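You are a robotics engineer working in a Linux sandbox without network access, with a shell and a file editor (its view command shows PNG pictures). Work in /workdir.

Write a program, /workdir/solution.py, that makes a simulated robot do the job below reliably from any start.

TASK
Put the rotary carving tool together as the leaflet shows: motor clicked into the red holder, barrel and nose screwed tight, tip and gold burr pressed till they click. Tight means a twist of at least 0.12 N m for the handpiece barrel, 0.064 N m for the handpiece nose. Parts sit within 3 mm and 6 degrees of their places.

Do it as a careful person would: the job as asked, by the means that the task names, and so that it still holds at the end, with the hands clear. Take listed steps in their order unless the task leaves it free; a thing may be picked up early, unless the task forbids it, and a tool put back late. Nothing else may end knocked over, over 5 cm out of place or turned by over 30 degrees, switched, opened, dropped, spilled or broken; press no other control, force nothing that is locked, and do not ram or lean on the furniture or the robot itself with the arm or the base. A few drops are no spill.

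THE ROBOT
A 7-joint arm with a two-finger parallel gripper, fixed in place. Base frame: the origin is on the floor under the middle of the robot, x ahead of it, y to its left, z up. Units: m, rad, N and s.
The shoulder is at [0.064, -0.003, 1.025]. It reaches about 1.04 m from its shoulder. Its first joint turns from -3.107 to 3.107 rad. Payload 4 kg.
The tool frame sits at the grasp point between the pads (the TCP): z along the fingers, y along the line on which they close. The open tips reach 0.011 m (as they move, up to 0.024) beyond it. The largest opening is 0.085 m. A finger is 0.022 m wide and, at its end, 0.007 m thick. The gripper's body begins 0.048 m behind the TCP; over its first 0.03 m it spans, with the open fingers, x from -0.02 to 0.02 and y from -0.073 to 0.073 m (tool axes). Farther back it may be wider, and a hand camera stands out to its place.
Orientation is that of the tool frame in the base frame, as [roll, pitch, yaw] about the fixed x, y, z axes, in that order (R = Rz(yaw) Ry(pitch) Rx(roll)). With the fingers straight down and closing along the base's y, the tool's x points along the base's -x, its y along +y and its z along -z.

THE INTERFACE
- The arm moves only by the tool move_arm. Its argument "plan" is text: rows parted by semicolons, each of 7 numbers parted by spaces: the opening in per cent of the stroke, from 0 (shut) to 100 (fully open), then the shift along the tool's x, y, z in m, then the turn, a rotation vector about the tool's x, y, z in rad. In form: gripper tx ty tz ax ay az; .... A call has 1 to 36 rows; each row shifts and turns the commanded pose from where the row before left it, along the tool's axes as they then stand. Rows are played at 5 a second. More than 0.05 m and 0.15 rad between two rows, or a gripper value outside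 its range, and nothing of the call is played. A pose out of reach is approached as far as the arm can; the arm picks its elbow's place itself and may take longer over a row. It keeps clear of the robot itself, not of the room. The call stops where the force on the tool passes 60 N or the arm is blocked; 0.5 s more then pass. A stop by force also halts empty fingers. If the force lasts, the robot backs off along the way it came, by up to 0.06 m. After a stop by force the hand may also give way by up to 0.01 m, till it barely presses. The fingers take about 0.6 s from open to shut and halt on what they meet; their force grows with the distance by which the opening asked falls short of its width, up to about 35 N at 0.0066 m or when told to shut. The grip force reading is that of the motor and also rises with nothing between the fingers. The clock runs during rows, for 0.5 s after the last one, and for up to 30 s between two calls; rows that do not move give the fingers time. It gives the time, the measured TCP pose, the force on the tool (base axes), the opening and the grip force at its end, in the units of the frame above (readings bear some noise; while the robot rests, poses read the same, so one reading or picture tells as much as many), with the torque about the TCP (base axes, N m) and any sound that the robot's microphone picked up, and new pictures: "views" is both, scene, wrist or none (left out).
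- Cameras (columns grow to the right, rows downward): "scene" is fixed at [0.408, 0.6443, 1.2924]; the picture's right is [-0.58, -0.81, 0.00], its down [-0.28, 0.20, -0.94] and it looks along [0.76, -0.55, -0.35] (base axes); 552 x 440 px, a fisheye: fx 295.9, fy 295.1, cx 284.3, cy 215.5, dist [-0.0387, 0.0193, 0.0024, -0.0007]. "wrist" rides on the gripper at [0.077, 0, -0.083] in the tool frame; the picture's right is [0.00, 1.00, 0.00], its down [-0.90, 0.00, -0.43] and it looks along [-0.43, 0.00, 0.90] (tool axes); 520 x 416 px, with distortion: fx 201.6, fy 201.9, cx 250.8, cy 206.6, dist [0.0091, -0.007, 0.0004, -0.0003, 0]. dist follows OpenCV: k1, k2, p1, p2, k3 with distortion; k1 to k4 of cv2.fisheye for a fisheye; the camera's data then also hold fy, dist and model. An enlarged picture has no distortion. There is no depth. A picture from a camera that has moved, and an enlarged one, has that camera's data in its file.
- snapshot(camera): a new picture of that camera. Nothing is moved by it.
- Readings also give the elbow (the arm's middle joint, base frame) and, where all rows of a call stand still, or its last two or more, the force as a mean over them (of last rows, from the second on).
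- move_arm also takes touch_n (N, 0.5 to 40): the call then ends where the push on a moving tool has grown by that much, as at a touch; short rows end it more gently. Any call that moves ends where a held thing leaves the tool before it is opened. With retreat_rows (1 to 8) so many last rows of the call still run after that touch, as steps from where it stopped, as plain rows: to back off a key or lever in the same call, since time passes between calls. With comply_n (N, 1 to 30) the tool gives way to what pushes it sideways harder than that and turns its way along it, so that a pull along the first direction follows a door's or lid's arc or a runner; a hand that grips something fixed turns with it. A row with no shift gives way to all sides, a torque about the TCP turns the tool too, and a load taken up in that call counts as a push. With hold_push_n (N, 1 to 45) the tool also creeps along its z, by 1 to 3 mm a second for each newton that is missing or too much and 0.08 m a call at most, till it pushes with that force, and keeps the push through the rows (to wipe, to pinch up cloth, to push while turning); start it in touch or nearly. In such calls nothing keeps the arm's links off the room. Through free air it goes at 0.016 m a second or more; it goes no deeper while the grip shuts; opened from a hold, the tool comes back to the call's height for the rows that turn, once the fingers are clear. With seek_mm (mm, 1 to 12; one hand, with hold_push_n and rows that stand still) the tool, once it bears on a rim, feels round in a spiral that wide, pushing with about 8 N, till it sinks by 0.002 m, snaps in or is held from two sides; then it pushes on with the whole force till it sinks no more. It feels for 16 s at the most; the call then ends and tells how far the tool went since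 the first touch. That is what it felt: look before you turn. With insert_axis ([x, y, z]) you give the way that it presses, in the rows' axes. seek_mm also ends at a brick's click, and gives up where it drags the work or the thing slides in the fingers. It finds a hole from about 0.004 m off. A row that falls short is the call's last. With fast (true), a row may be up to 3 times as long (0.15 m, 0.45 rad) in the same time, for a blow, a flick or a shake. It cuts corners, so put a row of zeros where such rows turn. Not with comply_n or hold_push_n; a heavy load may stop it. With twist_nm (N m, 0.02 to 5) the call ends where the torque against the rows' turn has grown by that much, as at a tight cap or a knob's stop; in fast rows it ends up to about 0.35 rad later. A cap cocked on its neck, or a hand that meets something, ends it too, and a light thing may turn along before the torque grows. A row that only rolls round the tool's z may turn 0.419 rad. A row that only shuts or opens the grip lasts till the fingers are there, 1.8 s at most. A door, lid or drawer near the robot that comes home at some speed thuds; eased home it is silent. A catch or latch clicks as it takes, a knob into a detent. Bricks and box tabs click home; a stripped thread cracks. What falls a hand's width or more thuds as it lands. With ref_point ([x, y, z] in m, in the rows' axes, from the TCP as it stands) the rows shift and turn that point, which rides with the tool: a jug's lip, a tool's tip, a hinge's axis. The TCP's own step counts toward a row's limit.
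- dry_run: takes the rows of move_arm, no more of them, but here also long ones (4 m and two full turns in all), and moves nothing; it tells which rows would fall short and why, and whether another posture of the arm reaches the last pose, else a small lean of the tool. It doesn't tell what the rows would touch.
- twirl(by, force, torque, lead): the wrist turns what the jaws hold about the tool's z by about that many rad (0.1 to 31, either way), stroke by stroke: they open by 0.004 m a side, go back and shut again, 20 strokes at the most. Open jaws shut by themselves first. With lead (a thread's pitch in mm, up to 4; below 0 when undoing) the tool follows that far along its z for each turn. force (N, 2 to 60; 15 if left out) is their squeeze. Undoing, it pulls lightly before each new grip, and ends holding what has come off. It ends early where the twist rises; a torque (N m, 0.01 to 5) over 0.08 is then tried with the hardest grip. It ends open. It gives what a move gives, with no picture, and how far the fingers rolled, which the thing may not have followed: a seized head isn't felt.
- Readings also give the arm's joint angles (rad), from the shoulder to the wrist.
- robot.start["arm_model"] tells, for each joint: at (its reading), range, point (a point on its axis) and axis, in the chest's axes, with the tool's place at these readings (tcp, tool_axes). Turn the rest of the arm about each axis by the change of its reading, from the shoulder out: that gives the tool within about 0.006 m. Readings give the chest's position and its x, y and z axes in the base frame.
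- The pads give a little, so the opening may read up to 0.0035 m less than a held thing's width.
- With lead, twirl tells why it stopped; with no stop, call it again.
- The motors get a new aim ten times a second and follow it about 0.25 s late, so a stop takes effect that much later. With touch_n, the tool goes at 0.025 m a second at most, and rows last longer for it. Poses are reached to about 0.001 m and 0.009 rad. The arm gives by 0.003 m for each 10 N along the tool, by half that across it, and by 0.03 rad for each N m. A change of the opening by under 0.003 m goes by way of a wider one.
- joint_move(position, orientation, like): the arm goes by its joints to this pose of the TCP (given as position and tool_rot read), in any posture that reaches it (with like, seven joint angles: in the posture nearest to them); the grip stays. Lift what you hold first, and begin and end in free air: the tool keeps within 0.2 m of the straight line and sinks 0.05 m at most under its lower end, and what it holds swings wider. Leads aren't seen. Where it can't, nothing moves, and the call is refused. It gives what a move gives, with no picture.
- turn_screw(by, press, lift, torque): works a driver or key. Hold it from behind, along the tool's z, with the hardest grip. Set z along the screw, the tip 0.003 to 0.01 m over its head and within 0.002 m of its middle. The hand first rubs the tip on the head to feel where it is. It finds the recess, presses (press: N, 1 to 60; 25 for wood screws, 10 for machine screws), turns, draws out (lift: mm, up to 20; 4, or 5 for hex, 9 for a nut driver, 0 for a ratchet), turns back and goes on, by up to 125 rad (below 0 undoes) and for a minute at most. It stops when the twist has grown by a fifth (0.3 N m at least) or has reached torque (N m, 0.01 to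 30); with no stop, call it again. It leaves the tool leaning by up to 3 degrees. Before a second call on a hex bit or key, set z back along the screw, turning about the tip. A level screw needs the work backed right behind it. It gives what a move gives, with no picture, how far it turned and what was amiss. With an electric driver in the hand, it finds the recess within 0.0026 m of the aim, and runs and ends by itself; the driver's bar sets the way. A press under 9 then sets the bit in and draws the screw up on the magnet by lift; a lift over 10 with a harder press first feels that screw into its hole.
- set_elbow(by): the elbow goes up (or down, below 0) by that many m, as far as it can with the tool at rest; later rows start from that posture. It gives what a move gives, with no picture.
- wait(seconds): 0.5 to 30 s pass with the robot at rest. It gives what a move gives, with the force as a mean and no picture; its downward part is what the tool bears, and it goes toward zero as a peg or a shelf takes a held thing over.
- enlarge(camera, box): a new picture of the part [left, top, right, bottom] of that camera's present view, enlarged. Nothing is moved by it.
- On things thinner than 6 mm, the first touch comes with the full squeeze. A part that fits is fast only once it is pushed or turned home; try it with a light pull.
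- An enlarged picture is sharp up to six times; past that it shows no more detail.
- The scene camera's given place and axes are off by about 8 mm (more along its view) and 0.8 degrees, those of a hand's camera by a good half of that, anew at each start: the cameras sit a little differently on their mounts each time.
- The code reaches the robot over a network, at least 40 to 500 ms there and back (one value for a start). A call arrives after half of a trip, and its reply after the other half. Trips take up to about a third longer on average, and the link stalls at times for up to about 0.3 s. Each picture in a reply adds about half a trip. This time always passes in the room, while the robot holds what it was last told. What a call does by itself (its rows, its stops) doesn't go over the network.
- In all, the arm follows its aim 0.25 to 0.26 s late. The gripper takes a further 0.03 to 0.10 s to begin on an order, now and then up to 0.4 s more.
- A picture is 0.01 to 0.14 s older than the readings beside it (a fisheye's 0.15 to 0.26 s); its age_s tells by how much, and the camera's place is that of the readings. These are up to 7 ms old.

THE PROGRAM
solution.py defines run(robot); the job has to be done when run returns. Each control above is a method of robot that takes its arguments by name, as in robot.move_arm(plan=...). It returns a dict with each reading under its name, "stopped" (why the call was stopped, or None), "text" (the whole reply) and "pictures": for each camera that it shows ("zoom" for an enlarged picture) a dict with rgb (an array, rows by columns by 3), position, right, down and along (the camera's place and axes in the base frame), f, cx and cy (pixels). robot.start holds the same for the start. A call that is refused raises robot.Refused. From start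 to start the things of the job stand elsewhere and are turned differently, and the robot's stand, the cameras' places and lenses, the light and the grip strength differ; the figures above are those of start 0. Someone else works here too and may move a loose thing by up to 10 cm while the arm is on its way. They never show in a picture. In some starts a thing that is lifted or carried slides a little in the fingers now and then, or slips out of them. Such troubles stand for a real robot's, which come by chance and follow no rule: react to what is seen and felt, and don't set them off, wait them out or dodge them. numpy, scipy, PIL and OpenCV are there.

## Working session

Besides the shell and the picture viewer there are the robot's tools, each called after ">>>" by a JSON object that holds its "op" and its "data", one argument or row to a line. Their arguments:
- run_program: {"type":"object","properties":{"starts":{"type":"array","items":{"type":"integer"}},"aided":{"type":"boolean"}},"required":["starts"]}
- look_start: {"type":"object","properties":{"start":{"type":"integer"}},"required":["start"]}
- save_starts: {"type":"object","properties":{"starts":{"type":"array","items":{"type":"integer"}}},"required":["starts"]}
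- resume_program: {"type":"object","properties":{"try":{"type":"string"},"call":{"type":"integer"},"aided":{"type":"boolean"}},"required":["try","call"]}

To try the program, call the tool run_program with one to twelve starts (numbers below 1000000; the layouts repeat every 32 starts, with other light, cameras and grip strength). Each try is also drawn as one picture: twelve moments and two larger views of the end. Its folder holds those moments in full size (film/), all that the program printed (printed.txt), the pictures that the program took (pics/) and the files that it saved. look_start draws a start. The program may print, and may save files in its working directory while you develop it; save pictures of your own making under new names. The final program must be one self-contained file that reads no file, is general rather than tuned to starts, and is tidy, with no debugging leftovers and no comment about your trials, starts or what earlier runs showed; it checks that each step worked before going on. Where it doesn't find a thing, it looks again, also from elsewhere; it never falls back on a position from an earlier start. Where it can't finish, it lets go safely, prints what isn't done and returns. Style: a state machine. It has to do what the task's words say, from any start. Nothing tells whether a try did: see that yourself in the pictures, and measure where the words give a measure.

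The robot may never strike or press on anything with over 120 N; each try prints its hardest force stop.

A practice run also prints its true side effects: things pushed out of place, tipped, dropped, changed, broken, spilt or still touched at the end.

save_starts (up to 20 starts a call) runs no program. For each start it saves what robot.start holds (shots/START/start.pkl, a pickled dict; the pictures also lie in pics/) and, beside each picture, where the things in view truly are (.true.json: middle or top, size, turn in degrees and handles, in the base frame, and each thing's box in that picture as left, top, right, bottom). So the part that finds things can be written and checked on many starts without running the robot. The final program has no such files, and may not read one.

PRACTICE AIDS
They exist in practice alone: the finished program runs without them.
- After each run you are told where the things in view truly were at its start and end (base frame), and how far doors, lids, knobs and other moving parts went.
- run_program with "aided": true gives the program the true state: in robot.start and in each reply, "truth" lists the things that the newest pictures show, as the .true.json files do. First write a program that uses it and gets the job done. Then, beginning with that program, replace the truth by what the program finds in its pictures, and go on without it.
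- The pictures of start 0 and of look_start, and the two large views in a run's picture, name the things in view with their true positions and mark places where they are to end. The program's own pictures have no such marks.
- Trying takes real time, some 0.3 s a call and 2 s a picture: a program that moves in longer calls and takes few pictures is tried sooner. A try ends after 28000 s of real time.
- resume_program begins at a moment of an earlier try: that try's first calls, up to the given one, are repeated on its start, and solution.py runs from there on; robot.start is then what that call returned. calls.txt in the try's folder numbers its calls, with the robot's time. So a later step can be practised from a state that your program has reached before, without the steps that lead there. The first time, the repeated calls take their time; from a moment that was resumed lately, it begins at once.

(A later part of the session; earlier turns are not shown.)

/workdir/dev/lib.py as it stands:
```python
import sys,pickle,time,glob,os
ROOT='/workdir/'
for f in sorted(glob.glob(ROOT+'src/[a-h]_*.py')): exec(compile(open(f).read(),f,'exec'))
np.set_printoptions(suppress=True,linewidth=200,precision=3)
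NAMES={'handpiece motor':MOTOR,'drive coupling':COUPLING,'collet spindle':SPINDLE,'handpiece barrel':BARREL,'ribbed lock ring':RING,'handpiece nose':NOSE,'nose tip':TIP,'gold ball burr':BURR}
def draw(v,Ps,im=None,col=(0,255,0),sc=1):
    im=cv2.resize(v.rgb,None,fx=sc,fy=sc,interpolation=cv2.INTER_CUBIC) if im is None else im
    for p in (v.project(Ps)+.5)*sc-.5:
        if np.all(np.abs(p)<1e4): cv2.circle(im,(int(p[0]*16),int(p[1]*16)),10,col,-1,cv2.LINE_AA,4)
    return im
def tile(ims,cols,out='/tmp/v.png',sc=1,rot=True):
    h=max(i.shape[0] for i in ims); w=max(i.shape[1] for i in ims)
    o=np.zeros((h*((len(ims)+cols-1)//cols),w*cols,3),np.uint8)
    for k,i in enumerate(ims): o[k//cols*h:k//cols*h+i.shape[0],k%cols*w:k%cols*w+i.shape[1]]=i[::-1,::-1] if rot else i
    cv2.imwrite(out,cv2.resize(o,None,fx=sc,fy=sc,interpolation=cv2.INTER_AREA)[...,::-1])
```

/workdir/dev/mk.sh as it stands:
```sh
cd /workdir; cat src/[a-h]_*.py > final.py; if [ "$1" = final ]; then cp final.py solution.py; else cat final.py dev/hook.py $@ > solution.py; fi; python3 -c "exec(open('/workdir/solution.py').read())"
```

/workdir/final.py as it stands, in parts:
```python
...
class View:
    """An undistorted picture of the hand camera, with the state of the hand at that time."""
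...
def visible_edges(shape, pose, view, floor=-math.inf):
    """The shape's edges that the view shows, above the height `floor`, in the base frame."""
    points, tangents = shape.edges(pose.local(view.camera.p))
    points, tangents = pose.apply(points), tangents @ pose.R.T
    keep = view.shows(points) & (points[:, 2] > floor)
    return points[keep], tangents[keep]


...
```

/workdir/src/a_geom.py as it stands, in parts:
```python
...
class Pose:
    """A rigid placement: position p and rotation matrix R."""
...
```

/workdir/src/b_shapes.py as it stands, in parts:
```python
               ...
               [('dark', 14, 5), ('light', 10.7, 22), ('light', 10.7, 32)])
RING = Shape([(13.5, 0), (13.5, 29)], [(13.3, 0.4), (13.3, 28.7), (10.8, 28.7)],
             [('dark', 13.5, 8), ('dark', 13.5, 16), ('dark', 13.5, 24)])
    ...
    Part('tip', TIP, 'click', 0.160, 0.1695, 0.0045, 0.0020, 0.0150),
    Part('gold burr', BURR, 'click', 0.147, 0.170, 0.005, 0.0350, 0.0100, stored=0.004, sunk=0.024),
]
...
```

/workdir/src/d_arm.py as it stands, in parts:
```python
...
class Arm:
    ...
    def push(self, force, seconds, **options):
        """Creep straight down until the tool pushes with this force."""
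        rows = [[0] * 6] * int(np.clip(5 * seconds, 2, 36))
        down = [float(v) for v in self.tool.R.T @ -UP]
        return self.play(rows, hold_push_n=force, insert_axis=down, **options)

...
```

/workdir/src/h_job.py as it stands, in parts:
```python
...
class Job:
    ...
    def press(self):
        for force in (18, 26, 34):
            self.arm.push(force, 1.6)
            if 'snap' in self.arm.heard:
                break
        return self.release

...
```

```bash
cd /workdir && cut -c1-260 runs/019_start0/log.txt
```

```text
FIND_HOLDER motor t=0 tool [ 319.2  331.3 1019.7] j [ 0.89  0.29 -0.01  1.59  0.    1.25  2.23] w 0.0852
CALIBRATE motor t=4 tool [ 475.4   -0.7 1095.5] j [ 0.24  0.24  0.33  1.43 -0.08  1.48  2.88] w 0.0852
SURVEY motor t=33 tool [630.7  39.6 981.2] j [ 0.59  0.94  1.35  1.12 -0.92  1.67 -1.83] w 0.0852
      seen motor [ 628.64 -109.12  740.11] [0.5] err [-0.36 -0.12  0.61]
      seen coupling [508.11  68.33 740.11] [0.49] err [0.11 0.33 0.11]
      seen spindle [724.67 -24.01 751.11] [0.48] err [-0.33 -0.01  0.61]
      seen barrel [609.89 104.83 740.11] [0.39 0.39 0.39 0.39] err [-0.11 -0.17  0.11]
      seen lock ring [ 554.81 -123.51  740.11] [0.61 0.27 0.26 0.26 0.26] err [-0.19 -0.51 -0.39]
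      seen nose [604.74   9.97 740.11] [0.52 0.52 0.23 0.23 0.23 0.23] err [ 0.74 -0.03  0.11]
      seen tip [791.85 129.07 740.11] [0.5] err [-0.15  0.07  0.11]
      seen gold burr [ 715.8  -103.71  744.11] [0.63 0.22 0.21] err [-0.2   0.29  0.11]
      leaflet [998.92  68.7  740.11] [0.995, 0.074, 0.873] block [720.83 -63.91 740.11] [0.72, -0.064, 0.75]
APPROACH motor t=56 tool [ 674.5   90.  1049.3] j [ 0.42  0.75  0.58  0.82 -0.29  1.54  2.44] w 0.0852
      fit 12 KEYED_MOTOR moved(tool) [ 0.02 -0.02  0.  ] tilt [-0. -0.] rel holder [ -51.33 -189.32   -0.  ] score 0.55 | true err [-0.39 -0.13  0.61] tilt 0 dyaw 2.4
GRASP motor t=92 tool [ 628.6 -108.1  863.8] j [ 0.04  0.82  0.46  1.27 -0.37  1.14  2.89] w 0.0443 stance [5.59 0.  ]
      play 18 {'touch_n': 4} went [ -0.5   0.4 -67.9] F [ 0.12 -0.05  0.03] w 0.0443  
      fit 13 KEYED_MOTOR moved(tool) [0.05 0.06 0.  ] tilt [-0.  0.] rel holder [ -51.32 -189.24   -0.  ] score 0.40 | true err [-0.39 -0.05  0.61] tilt 0 dyaw 2.5
CARRY motor t=103 tool [ 628.6 -109.1  792.9] j [-0.03  0.9   0.3   1.33 -0.29  0.96  2.84] w 0.0271
ALIGN motor t=111 tool [682.3  78.2 834.3] j [ 0.29  0.96  0.38  1.06 -0.34  1.18  2.13] w 0.0271
      fit 14 KEYED_MOTOR moved(tool) [-0.98  0.38  0.02] tilt [-0.4  0.5] rel holder [ 3.16 -2.65 41.37] score 0.43 | true err [ 0.82 -0.11 -0.02] tilt 0 dyaw 2.9
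INSERT motor t=118 tool [679.5  80.6 828.6] j [ 0.3   0.96  0.4   1.07 -0.36  1.18  2.14] w 0.0271
      play 12 {'hold_push_n': 6} went [ 0.5 -0.2 -5.5] F [-1.22 -0.27  3.78] w 0.0271 foot [ 0.45 -0.13 18.17]  
      play 10 {'hold_push_n': 6} went [ 0.   0.  -0.1] F [-1.44 -0.55  4.96] w 0.0271 foot [ 0.45 -0.13 18.07]  
ALIGN motor t=126 tool [680.3  80.9 830.2] j [ 0.29  0.96  0.39  1.06 -0.36  1.19  2.14] w 0.0271
      fit 15 KEYED_MOTOR moved(tool) [-0.05  0.1   0.03] tilt [0.   0.13] rel holder [ 0.86  0.38 37.23] score 0.39 | true err [ 0.8   0.66 -0.16] tilt 1 dyaw 2.4
INSERT motor t=129 tool [679.1  80.7 828.6] j [ 0.29  0.96  0.39  1.07 -0.36  1.18  2.13] w 0.0271
      play 12 {'hold_push_n': 6} went [ 0.9 -0.3 -5.4] F [-0.31 -0.85  3.79] w 0.0271 foot [ 0.75 -0.26 18.24]  
      play 10 {'hold_push_n': 6} went [0. 0. 0.] F [-0.56 -1.11  4.87] w 0.0271 foot [ 0.75 -0.26 18.24]  
      play 5 {'hold_push_n': 10, 'seek_mm': 3} went [ -0.3   0.2 -18.2] F [-1.31 -1.68  5.98] w 0.0271 foot [ 0.28 -0.14  0.04] stopped in row 5: it sank and bears again, or is held from two sides; the commanded pose is now the measured one heard: snap
PRESS motor t=145 tool [679.7  80.6 805. ] j [ 0.28  0.99  0.35  1.08 -0.33  1.13  2.15] w 0.0271
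      play 8 {'hold_push_n': 18} went [0.1 0.  0. ] F [-6.49 -1.13 14.63] w 0.0271 foot [ 0.33 -0.05  0.03]  
RELEASE motor t=147 tool [679.8  80.6 805. ] j [ 0.28  0.99  0.35  1.08 -0.33  1.13  2.15] w 0.0271
      play 6 {'hold_push_n': 1} went [-0.1 -0.1  0. ] F [-1.23 -0.27  2.2 ] w 0.0271 foot [ 0.23 -0.15  0.03]  
VERIFY motor t=153 tool [680.2  80.9 816.7] j [ 0.28  0.98  0.35  1.07 -0.32  1.15  2.14] w 0.0605
      fit 16 MOTOR moved(tool) [-0.15 -0.04 -0.28] tilt [-0.06  0.29] rel holder [ 0.55 -0.65 11.27] score 0.58 | true err [ 0.45 -0.26 -1.12] tilt 0 dyaw 1.0
APPROACH coupling t=153 tool [680.2  80.9 816.7] j [ 0.28  0.98  0.35  1.07 -0.32  1.15  2.14] w 0.0605
      fit 17 COUPLING moved(tool) [-0.16 -0.17  0.  ] tilt [-0.  0.] rel holder [-171.91  -12.08    0.  ] score 0.68 | true err [0.03 0.12 0.11] tilt 0 dyaw -6.0
GRASP coupling t=160 tool [507.9  68.1 863.9] j [ 0.4   0.56  0.38  1.76 -0.26  0.87  2.15] w 0.0291 stance [5.2 0. ]
      play 23 {'touch_n': 4} went [ -1.2  -1.2 -90.9] F [ 0.42  0.08 -0.29] w 0.0291  
      fit 18 COUPLING moved(tool) [ 0.05  0.2  -0.  ] tilt [-0.  0.] rel holder [-171.76  -11.94   -0.  ] score 0.63 | true err [0.18 0.25 0.11] tilt 0 dyaw -3.6
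CARRY coupling t=172 tool [508.3  68.8 769.8] j [ 0.35  0.74  0.3   1.83 -0.34  0.63  2.22] w 0.0129
ALIGN coupling t=179 tool [679.8  81.5 869.2] j [ 0.28  0.92  0.36  1.02 -0.3   1.26  2.07] w 0.0129
      fit 19 COUPLING moved(tool) [-0.07  0.31 -0.  ] tilt [0.   0.77] rel holder [ 0.19  0.95 99.4 ] score 0.57 | true err [0.13 0.28 0.51] tilt 0 dyaw -3.7
INSERT coupling t=191 tool [679.   79.6 864.2] j [ 0.27  0.92  0.35  1.03 -0.3   1.24  2.07] w 0.0129
      play 10 {'hold_push_n': 6} went [  0.7   0.2 -13.3] F [0.36 1.25 3.28] w 0.0129 foot [ 0.13 -0.34  0.1 ]  
RELEASE coupling t=194 tool [679.7  79.8 850.9] j [ 0.27  0.93  0.34  1.05 -0.31  1.21  2.07] w 0.0129
      play 6 {'hold_push_n': 1} went [-0.1  0.   0. ] F [1.95 1.83 1.79] w 0.0129 foot [ 0.03 -0.34  0.1 ]  
VERIFY coupling t=200 tool [678.2  79.8 863.3] j [ 0.27  0.92  0.34  1.04 -0.3   1.24  2.07] w 0.0603
      fit 20 COUPLING moved(tool) [ 1.33 -0.21 -1.7 ] tilt [-0.4   0.82] rel holder [ 0.24  0.08 81.22] score 0.65 | true err [0.11 0.42 0.33] tilt 0 dyaw 28.0
APPROACH spindle t=200 tool [678.2  79.8 863.3] j [ 0.27  0.92  0.34  1.04 -0.3   1.24  2.07] w 0.0603
      fit 21 SPINDLE moved(tool) [ 0.5  -0.31 -0.  ] tilt [ 0.32 -0.38] rel holder [  44.82 -104.5    11.  ] score 0.59 | true err [-0.03 -0.57  0.61] tilt 0 dyaw -24.0
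GRASP spindle t=206 tool [724.9 -24.9 866.4] j [ 0.07  1.03  0.34  0.77 -0.29  1.38  2.22] w 0.0238 stance [5.2 0. ]
      play 15 {'touch_n': 4} went [ -1.    0.5 -50.9] F [-0.22  0.11 -0.15] w 0.0238  
      fit 22 SPINDLE moved(tool) [-0.5  -0.21  0.  ] tilt [ 0.24 -0.01] rel holder [  44.87 -104.44   11.  ] score 0.56 | true err [-0.03 -0.25  0.61] tilt 0 dyaw -24.0
CARRY spindle t=222 tool [724.8 -23.7 811.5] j [ 0.07  1.08  0.31  0.84 -0.29  1.25  2.23] w 0.0071
ALIGN spindle t=229 tool [680.2  80.1 910.5] j [ 0.26  0.88  0.32  0.96 -0.25  1.35  2.07] w 0.0071
      fit 23 SPINDLE moved(tool) [-0.04  0.23  0.  ] tilt [ 0.32 -0.28] rel holder [  0.52  -0.55 110.  ] score 0.51 | true err [-0.32  0.45 -0.39] tilt 0 dyaw -23.0
INSERT spindle t=237 tool [679.   80.7 904.7] j [ 0.28  0.87  0.35  0.98 -0.27  1.32  2.08] w 0.0071
      play 9 {'hold_push_n': 6} went [  0.5   0.2 -12.4] F [-0.41  0.33  3.2 ] w 0.0071 foot [ 0.35  0.19 -0.7 ]  
RELEASE spindle t=240 tool [679.5  80.9 892.3] j [ 0.27  0.89  0.34  1.   -0.27  1.29  2.09] w 0.0071
      play 6 {'hold_push_n': 1} went [0.  0.  0.2] F [0.26 0.17 1.58] w 0.0071 foot [ 0.13  0.08 -0.5 ]  
VERIFY spindle t=246 tool [680.1  80.2 903.9] j [ 0.27  0.88  0.34  0.98 -0.26  1.32  2.08] w 0.0599
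      fit 24 SPINDLE moved(tool) [-0.38 -0.04 -0.05] tilt [-0.09  0.43] rel holder [ 0.15  0.15 92.55] score 0.59 | true err [0.03 0.63 0.16] tilt 0 dyaw 7.0
APPROACH barrel t=246 tool [680.1  80.2 903.9] j [ 0.27  0.88  0.34  0.98 -0.26  1.32  2.08] w 0.0599
      fit 25 BARREL moved(tool) [ 0.07  0.02 -0.01] tilt [-0.  0.] rel holder [-70.11  24.68  -0.  ] score 0.51 | true err [-0.17 -0.13  0.11] tilt 0 dyaw -17.7
GRASP barrel t=253 tool [608.4 103.8 864.5] j [ 0.32  0.71  0.19  1.44 -0.1   0.94  2.58] w 0.0380 stance [5.85 0.08]
      play 18 {'touch_n': 4} went [  0.9   0.9 -66.8] F [ 0.19  0.32 -0.07] w 0.0380  
      fit 26 BARREL moved(tool) [-0.02  0.06  0.  ] tilt [-0.  0.] rel holder [-70.06  24.72   0.  ] score 0.48 | true err [-0.12 -0.08  0.11] tilt 0 dyaw -21.8
CARRY barrel t=266 tool [608.3 106.  792.9] j [ 0.32  0.82  0.17  1.5  -0.12  0.77  2.59] w 0.0208
ALIGN barrel t=274 tool [676.9  82.2 970.8] j [ 0.24  0.77  0.21  0.96 -0.12  1.36  2.68] w 0.0208
      fit 27 BARREL moved(tool) [-0.25  0.48  0.03] tilt [ 0.01 -0.33] rel holder [ -1.19   1.74 177.87] score 0.53 | true err [ 0.76 -0.21 -0.01] tilt 1 dyaw -20.2
INSERT barrel t=275 tool [677.8  80.4 965.1] j [ 0.24  0.77  0.21  0.97 -0.12  1.35  2.67] w 0.0208
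      play 35 {'hold_push_n': 6} went [  0.1   0.3 -79.6] F [ 0.17 -0.01 -0.47] w 0.0208 foot [-0.19  0.21 18.57]  
      play 10 {'hold_push_n': 6} went [  0.5   0.1 -15.5] F [-0.17  0.49  2.35] w 0.0208 foot [0.41 0.26 3.08]  
SCREW barrel t=286 tool [678.4  80.8 870. ] j [ 0.23  0.85  0.18  1.14 -0.11  1.1   2.66] w 0.0208
      play 6 {'hold_push_n': 1} went [-0.1  0.   0. ] F [1.07 1.38 1.53] w 0.0208 foot [0.35 0.36 3.08]  
      twirl {'by': 25, 'force': 20, 'torque': 0.18, 'lead': 1.0} went [-0.8 -0.2 -2.5] ['t: 355.8', 'ft_force: [0.2, -0.2, -0.1]', 'mean force: [0.06, 0.06, 0.08]', 'torque: [0.02, -0.04, -0.01]', 'gripper_width: 0.0319', 'fingers rolled: 17.977', 'strokes: 6'
      twirl {'by': 25, 'force': 20, 'torque': 0.18, 'lead': 1.0} went [ 0.  -0.2  0.2] ['t: 377.5', 'ft_force: [0.0, -0.4, 0.0]', 'mean force: [-0.25, -0.08, 0.1]', 'torque: [0.01, 0.03, 0.0]', 'gripper_width: 0.0316', 'fingers rolled: 0.541', 'strokes: 2', 's
RELEASE barrel t=378 tool [679.5  79.7 868.5] j [ 0.07  0.9  -0.13  1.03  0.11  1.21  0.56] w 0.0316
VERIFY barrel t=380 tool [678.9  80.7 880. ] j [ 0.07  0.89 -0.13  1.02  0.1   1.23  0.56] w 0.0609
      fit 28 BARREL moved(tool) [ 0.27 -0.14 -0.27] tilt [ 0.02 -0.16] rel holder [-0.4  -0.71 72.77] score 0.48 | true err [-0.46 -0.59 -1.12] tilt 0 dyaw 15.0
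APPROACH lock ring t=380 tool [678.9  80.7 880. ] j [ 0.07  0.89 -0.13  1.02  0.1   1.23  0.56] w 0.0609
      fit 29 RING moved(tool) [ 0.59  0.02 -0.  ] tilt [0. 0.] rel holder [-124.69 -203.31    0.  ] score 0.44 | true err [ 0.25 -0.12 -0.39] tilt 0 dyaw -13.0
GRASP lock ring t=387 tool [ 555.6 -121.9  865. ] j [-0.33  0.66 -0.13  1.54  0.1   0.95  0.92] w 0.0437 stance [3.9 0. ]
      play 21 {'touch_n': 4} went [ -1.5  -2.8 -81.6] F [ 0.38 -0.01  0.04] w 0.0437  
      fit 30 RING moved(tool) [-0.05  0.08  0.  ] tilt [0. 0.] rel holder [-124.67 -203.4     0.  ] score 0.43 | true err [ 0.27 -0.21 -0.39] tilt 0 dyaw -11.8
CARRY lock ring t=398 tool [ 555.5 -123.6  782.1] j [-0.32  0.79 -0.12  1.61  0.13  0.75  0.91] w 0.0268
ALIGN lock ring t=407 tool [679.8  80.  960.2] j [ 0.07  0.85 -0.14  0.84  0.11  1.46  0.56] w 0.0268
      fit 31 RING moved(tool) [-0.7   0.5  -0.01] tilt [0.81 1.07] rel holder [ -0.35  -0.97 178.11] score 0.39 | true err [-0.21 -0.51 -0.29] tilt 0 dyaw -12.9
INSERT lock ring t=412 tool [679.3  80.3 954.3] j [ 0.06  0.84 -0.15  0.89  0.09  1.42  0.57] w 0.0268
      play 33 {'hold_push_n': 6} went [ -0.2  -0.1 -79.8] F [ 0.3  -0.6  -0.06] w 0.0268 foot [-0.46 -0.11  7.9 ]  
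      play 8 {'hold_push_n': 6} went [ 0.6  0.2 -8.2] F [ 0.28 -2.4   2.59] w 0.0268 foot [ 0.17 -0.   -0.3 ]  
RELEASE lock ring t=422 tool [679.7  80.4 866.3] j [ 0.06  0.9  -0.14  1.04  0.11  1.19  0.56] w 0.0268
      play 6 {'hold_push_n': 1} went [ 0.1 -0.2  0. ] F [ 0.43 -1.97  1.24] w 0.0268 foot [ 0.18 -0.05 -0.3 ]  
VERIFY lock ring t=428 tool [680.3  81.1 878.3] j [ 0.06  0.89 -0.14  1.02  0.1   1.22  0.56] w 0.0600
      fit 32 RING moved(tool) [-0.23  0.1   1.03] tilt [-0.8  -0.67] rel holder [ 0.9   0.79 87.46] score 0.35 | true err [ 0.64 -0.19  3.07] tilt 0 dyaw 17.0
APPROACH nose t=428 tool [680.3  81.1 878.3] j [ 0.06  0.89 -0.14  1.02  0.1   1.22  0.56] w 0.0600
      fit 33 NOSE moved(tool) [ 0.36 -0.11  0.  ] tilt [ 0. -0.] rel holder [-75.44 -70.72   0.  ] score 0.54 | true err [ 0.5  -0.53  0.11] tilt 0 dyaw 7.0
GRASP nose t=435 tool [606.2   6.1 863.3] j [ 0.02  0.73  0.02  1.41 -0.02  1.01 -0.01] w 0.0418 stance [3.12 0.  ]
      play 23 {'touch_n': 4} went [ -1.1   1.3 -93.2] F [-0.24 -0.09 -0.1 ] w 0.0418  
      fit 34 NOSE moved(tool) [-0.08  0.08 -0.  ] tilt [ 0. -0.] rel holder [-75.52 -70.8    0.  ] score 0.53 | true err [ 0.42 -0.61  0.11] tilt 0 dyaw 7.0
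CARRY nose t=444 tool [604.1   9.2 766.6] j [ 0.02  0.87  0.02  1.49 -0.02  0.79 -0.01] w 0.0252
ALIGN nose t=452 tool [679.9  80.2 944.7] j [ 0.14  0.84  0.03  0.89 -0.02  1.41 -0.13] w 0.0252
      fit 35 NOSE moved(tool) [-0.01  0.27 -0.02] tilt [-0.41 -0.42] rel holder [  0.27  -0.23 178.12] score 0.55 | true err [ 0.03 -0.22  0.23] tilt 0 dyaw 10.0
INSERT nose t=464 tool [679.9  80.4 939.6] j [ 0.14  0.85  0.03  0.89 -0.02  1.41 -0.14] w 0.0252
      play 23 {'hold_push_n': 6} went [ -0.1   0.1 -55.8] F [-0.14  0.    0.88] w 0.0252 foot [ 0.06 -0.12  3.22]  
SCREW nose t=470 tool [679.8  80.5 883.8] j [ 0.14  0.89  0.03  0.99 -0.02  1.26 -0.13] w 0.0252
      play 6 {'hold_push_n': 1} went [-0.1 -0.1  0. ] F [-0.24 -0.22  1.56] w 0.0252 foot [-0.07 -0.22  3.22]  
      twirl {'by': 25, 'force': 20, 'torque': 0.1, 'lead': 1.0} went [-0.6  1.1 -1.2] ['t: 546.8', 'ft_force: [0.1, -0.4, 0.3]', 'mean force: [-0.02, -0.1, 0.15]', 'torque: [-0.02, 0.01, 0.01]', 'gripper_width: 0.0384', 'fingers rolled: 15.533', 'strokes: 6']
      twirl {'by': 25, 'force': 20, 'torque': 0.1, 'lead': 1.0} went [0.1 0.2 0. ] ['t: 581.4', 'ft_force: [-0.4, -0.7, -0.2]', 'mean force: [-0.12, 0.21, -0.09]', 'torque: [0.0, 0.01, 0.03]', 'gripper_width: 0.0381', 'fingers rolled: 3.159', 'strokes: 4', 'st
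RELEASE nose t=581 tool [679.6  80.5 882.2] j [ 0.13  0.89 -0.01  1.01  0.02  1.25 -0.12] w 0.0381
VERIFY nose t=584 tool [679.5  81.7 893.3] j [ 0.13  0.88 -0.01  0.99  0.02  1.27 -0.12] w 0.0603
      fit 36 NOSE moved(tool) [-0.45  0.03  0.33] tilt [ 0.04 -0.1 ] rel holder [  0.55  -0.05 114.67] score 0.54 | true err [0.5  0.1  0.78] tilt 0 dyaw -21.0
APPROACH tip t=584 tool [679.5  81.7 893.3] j [ 0.13  0.88 -0.01  0.99  0.02  1.27 -0.12] w 0.0603
      fit 37 TIP moved(tool) [ 0.22 -0.01  0.04] tilt [-0.  0.] rel holder [111.54  48.89   0.  ] score 0.54 | true err [-0.53  0.08  0.11] tilt 0 dyaw 7.0
GRASP tip t=590 tool [791.2 129.5 863.7] j [ 0.19  1.14  0.02  0.54  0.02  1.31 -0.21] w 0.0314 stance [ 3.12 -0.16]
      play 23 {'touch_n': 4} went [ -1.1  -0.6 -94.3] F [-0.04  0.1   0.14] w 0.0314  
      fit 38 TIP moved(tool) [ 0.26 -0.01  0.04] tilt [-0. -0.] rel holder [111.8   48.89  -0.  ] score 0.51 | true err [-0.26  0.08  0.11] tilt 0 dyaw 5.7
CARRY tip t=602 tool [788.9 129.5 767.6] j [ 0.19  1.21  0.02  0.68  0.02  1.09 -0.21] w 0.0138
ALIGN tip t=610 tool [678.3  79.3 945. ] j [ 0.14  0.71  0.    1.16  0.03  1.11 -0.14] w 0.0138
      fit 39 TIP moved(tool) [-0.57  0.34 -0.03] tilt [-0.54  0.07] rel holder [  0.67  -1.32 177.34] score 0.63 | true err [-0.44 -0.12 -0.55] tilt 0 dyaw 6.8
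INSERT tip t=613 tool [677.8  80.8 940.5] j [ 0.13  0.72 -0.01  1.16  0.02  1.11 -0.13] w 0.0138
      play 8 {'hold_push_n': 6} went [  0.2  -0.7 -13. ] F [-0.68  0.15  2.45] w 0.0138 foot [ 0.26 -0.38 -0.17]  heard: snap
PRESS tip t=615 tool [678.   80.1 927.5] j [ 0.13  0.73 -0.01  1.19  0.02  1.07 -0.13] w 0.0138
      play 8 {'hold_push_n': 18} went [ 0.1  0.2 -0.2] F [-6.39 -1.1  16.03] w 0.0138 foot [ 0.55 -0.15 -0.35]  
RELEASE tip t=617 tool [678.1  80.3 927.3] j [ 0.13  0.72 -0.01  1.2   0.02  1.06 -0.13] w 0.0138
      play 6 {'hold_push_n': 1} went [-0.1 -0.1  0.1] F [-1.76 -0.32  4.16] w 0.0138 foot [ 0.2  -0.25 -0.27]  
VERIFY tip t=623 tool [678.   80.1 939.2] j [ 0.14  0.72 -0.    1.16  0.03  1.11 -0.13] w 0.0606
      fit 40 TIP moved(tool) [ 0.04 -0.07  0.06] tilt [-0.63 -0.2 ] rel holder [  0.05  -0.43 160.44] score 0.65 | true err [-0.07 -0.25  0.55] tilt 0 dyaw -23.0
APPROACH gold burr t=623 tool [678.   80.1 939.2] j [ 0.14  0.72 -0.    1.16  0.03  1.11 -0.13] w 0.0606
      fit 41 BURR moved(tool) [ 0.23 -0.36  0.  ] tilt [ 0.04 -0.19] rel holder [  36.39 -184.08    4.  ] score 0.51 | true err [0.35 0.03 0.11] tilt 0 dyaw -23.0
GRASP gold burr t=630 tool [ 716.5 -101.5  865.4] j [-0.21  1.02 -0.15  0.78  0.13  1.34  0.85] w 0.0265 stance [3.9 0. ]
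      play 16 {'touch_n': 4} went [ -2.2  -0.8 -58.5] F [ 0.06 -0.17 -0.15] w 0.0265  
      fit 42 BURR moved(tool) [-0.13  0.35 -0.  ] tilt [ 0.01 -0.23] rel holder [  36.54 -184.42    4.  ] score 0.52 | true err [ 0.48 -0.33  0.11] tilt 0 dyaw -23.0
CARRY gold burr t=643 tool [ 716.  -104.4  803.9] j [-0.21  1.08 -0.14  0.86  0.14  1.21  0.85] w 0.0097
ALIGN gold burr t=651 tool [680.3  79.5 976.9] j [ 0.07  0.84 -0.15  0.8   0.11  1.51  0.58] w 0.0097
      fit 43 BURR moved(tool) [-0.37  0.22  0.  ] tilt [0.4  0.14] rel holder [  0.3   -1.01 177.  ] score 0.55 | true err [0.42 0.24 0.11] tilt 1 dyaw -22.0
INSERT gold burr t=662 tool [679.7  80.6 972.7] j [ 0.07  0.84 -0.15  0.82  0.11  1.49  0.57] w 0.0097
      play 12 {'hold_push_n': 6} went [  0.8   0.4 -23.7] F [-0.08  0.25  1.75] w 0.0097 foot [1.06 0.68 2.1 ]  heard: snap
PRESS gold burr t=665 tool [680.5  81.  949. ] j [ 0.07  0.85 -0.15  0.88  0.11  1.41  0.57] w 0.0097
      play 8 {'hold_push_n': 18} went [ 0.7 -0.4 -0.2] F [-1.97 -0.33 15.81] w 0.0097 foot [2.43 0.17 1.91]  
RELEASE gold burr t=667 tool [681.2  80.6 948.8] j [ 0.07  0.84 -0.15  0.9   0.12  1.4   0.57] w 0.0097
      play 6 {'hold_push_n': 1} went [-1.   0.2  0.2] F [ 0.1  -0.14  4.58] w 0.0097 foot [0.63 0.36 2.1 ]  
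VERIFY gold burr t=673 tool [679.9  80.6 960. ] j [ 0.07  0.84 -0.15  0.85  0.11  1.45  0.57] w 0.0602
      fit 44 BURR moved(tool) [ 0.23 -0.32 -0.15] tilt [ 0.12 -0.15] rel holder [ -0.55  -0.61 148.65] score 0.54 | true err [-0.55 -0.49 -0.24] tilt 0 dyaw 10.0
FINISH gold burr t=673 tool [679.9  80.6 960. ] j [ 0.07  0.84 -0.15  0.85  0.11  1.45  0.57] w 0.0602
```

View /workdir/runs/019_start0/film.png

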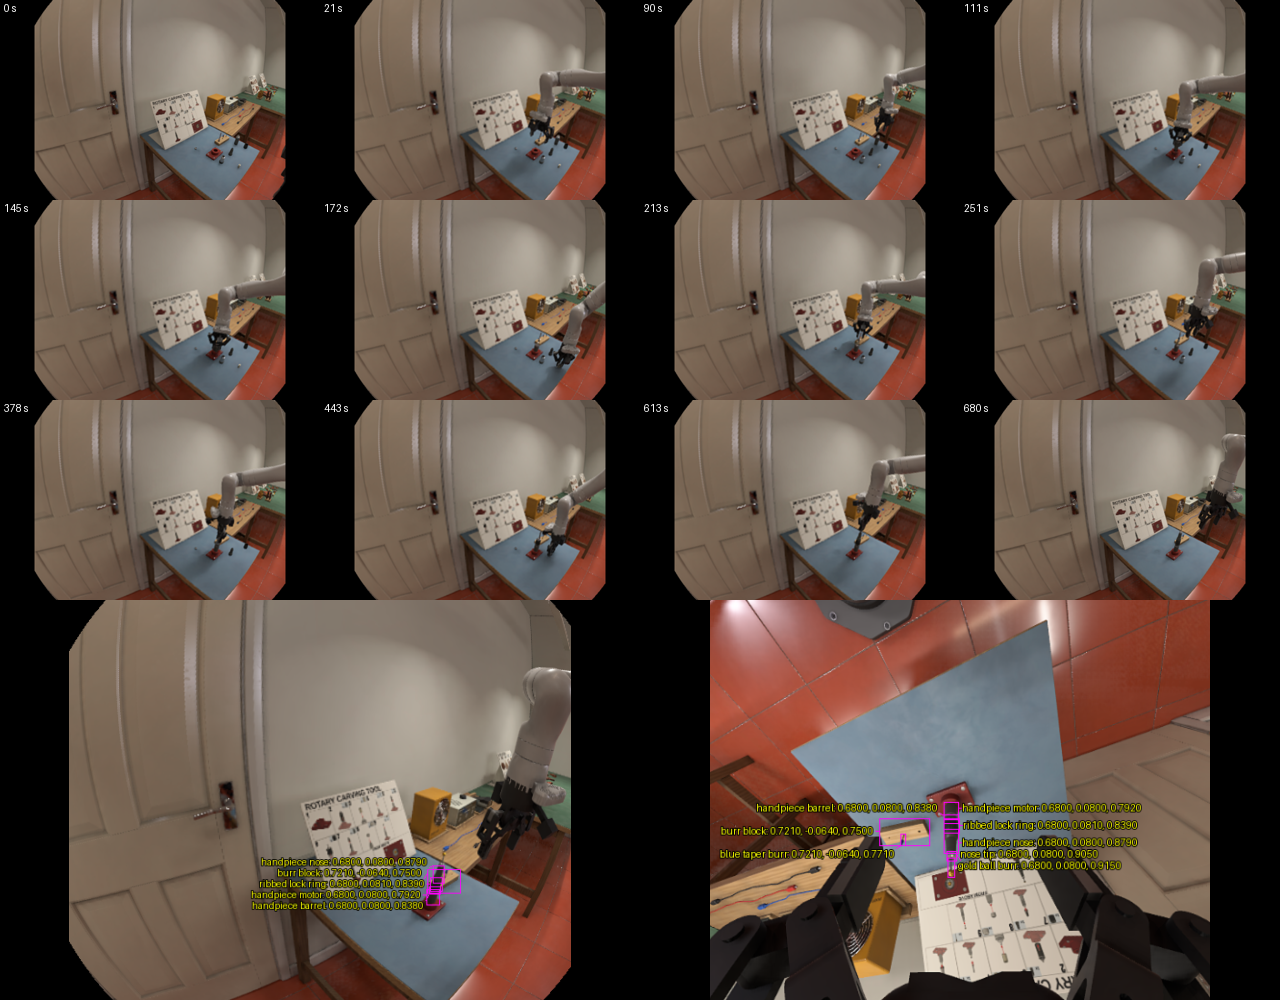

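```bash
cd /workdir && cat >> dev/lib.py <<'E'
def load(run):
    d=glob.glob(f'/workdir/runs/*{run}*/d.pkl') if not os.path.exists(run) else [run+'/d.pkl']
    return pickle.load(open(d[0],'rb'))
def mkview(D,i):
    e=D['log'][i]; p=dict(e['pic']); p['rgb']=cv2.imdecode(p['png'],1)
    return View(p,Pose(*e['tool']),e['width'],Pose(*(D['mount'] if e['state']=='calibrate' else e['mount'])))
def bright(im,g=0.7): return np.clip(255*(im/255.)**g,0,255).astype(np.uint8)
E
cat > dev/show.py <<'E'
exec(open('/workdir/dev/lib.py').read())
D=load(sys.argv[1]); cols=int(sys.argv[2]); sc=float(sys.argv[3]); ims=[]
for a in sys.argv[4:]:
    i=int(a.rstrip('r')); v=mkview(D,i); k=max(1,sc); im=cv2.resize(bright(v.rgb),None,fx=k,fy=k,interpolation=cv2.INTER_CUBIC)
    if not a.endswith('r'):
        for n,p,R,fl in D['log'][i]['fits'][-1:]: draw(v,visible_edges(globals()[n],Pose(p,R),v,fl)[0],im,sc=k)
    ims.append(im)
tile(ims,cols,sc=min(sc,1))
E
python3 dev/show.py 019 4 0.95 12 13 14 16 19 20 23 24 27 28 31 32
```

```text
(no output)
```

View /tmp/v.png

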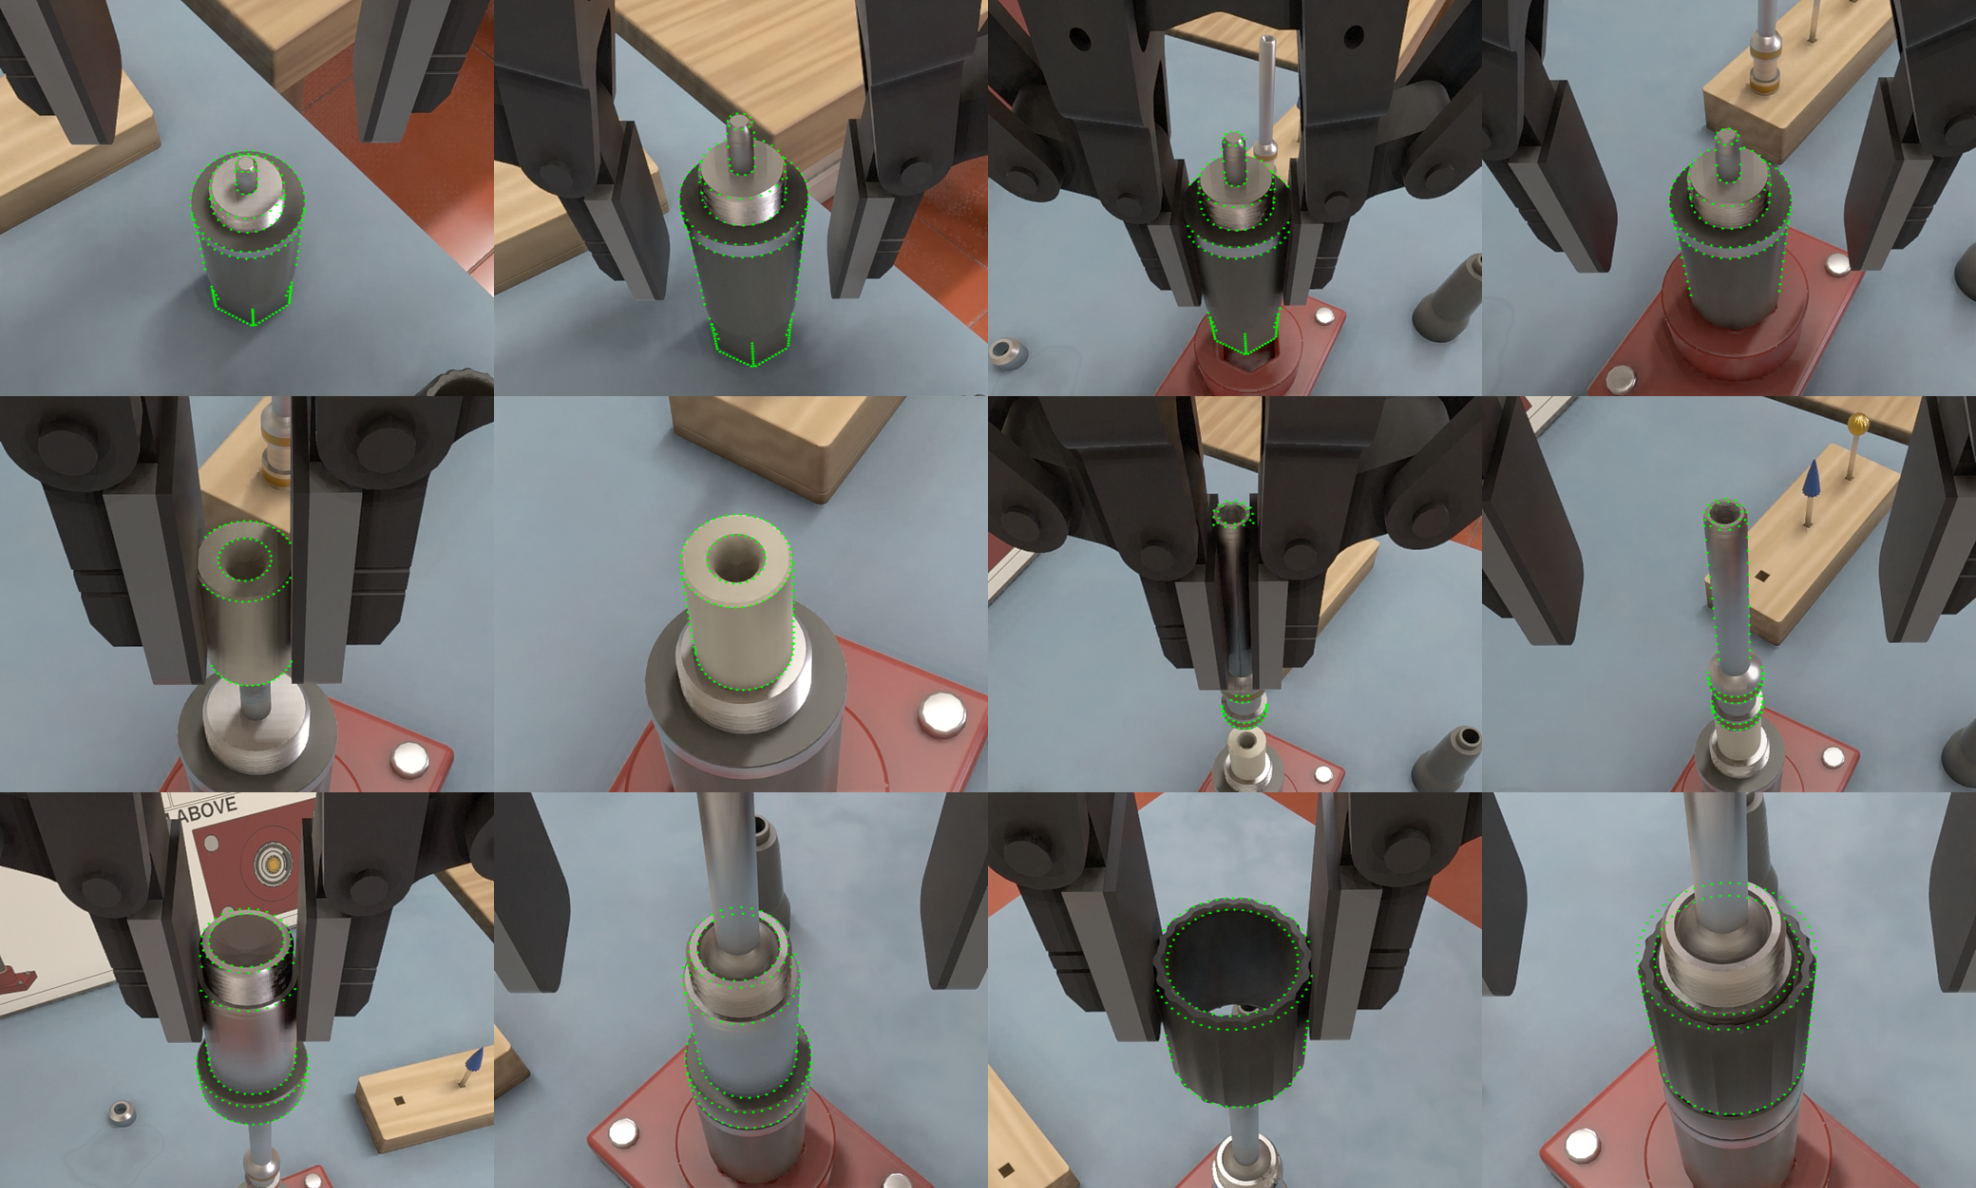

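```bash
cd /workdir && python3 - <<'E'
p='/workdir/src/b_shapes.py'; s=open(p).read()
s=s.replace("'click', 0.147,","'click', 0.149,").replace("(10.8, 28.7)","(11.6, 28.9)")
open(p,'w').write(s)
p='/workdir/src/h_job.py'; s=open(p).read()
s=s.replace('''            self.arm.push(force, 1.6)
            if 'snap' in self.arm.heard:
                break
''','''            if 'snap' not in self.arm.heard:
                self.arm.push(force, 1.6)
''')
open(p,'w').write(s)
E
sh dev/mk.sh
```

```text
(no output)
```

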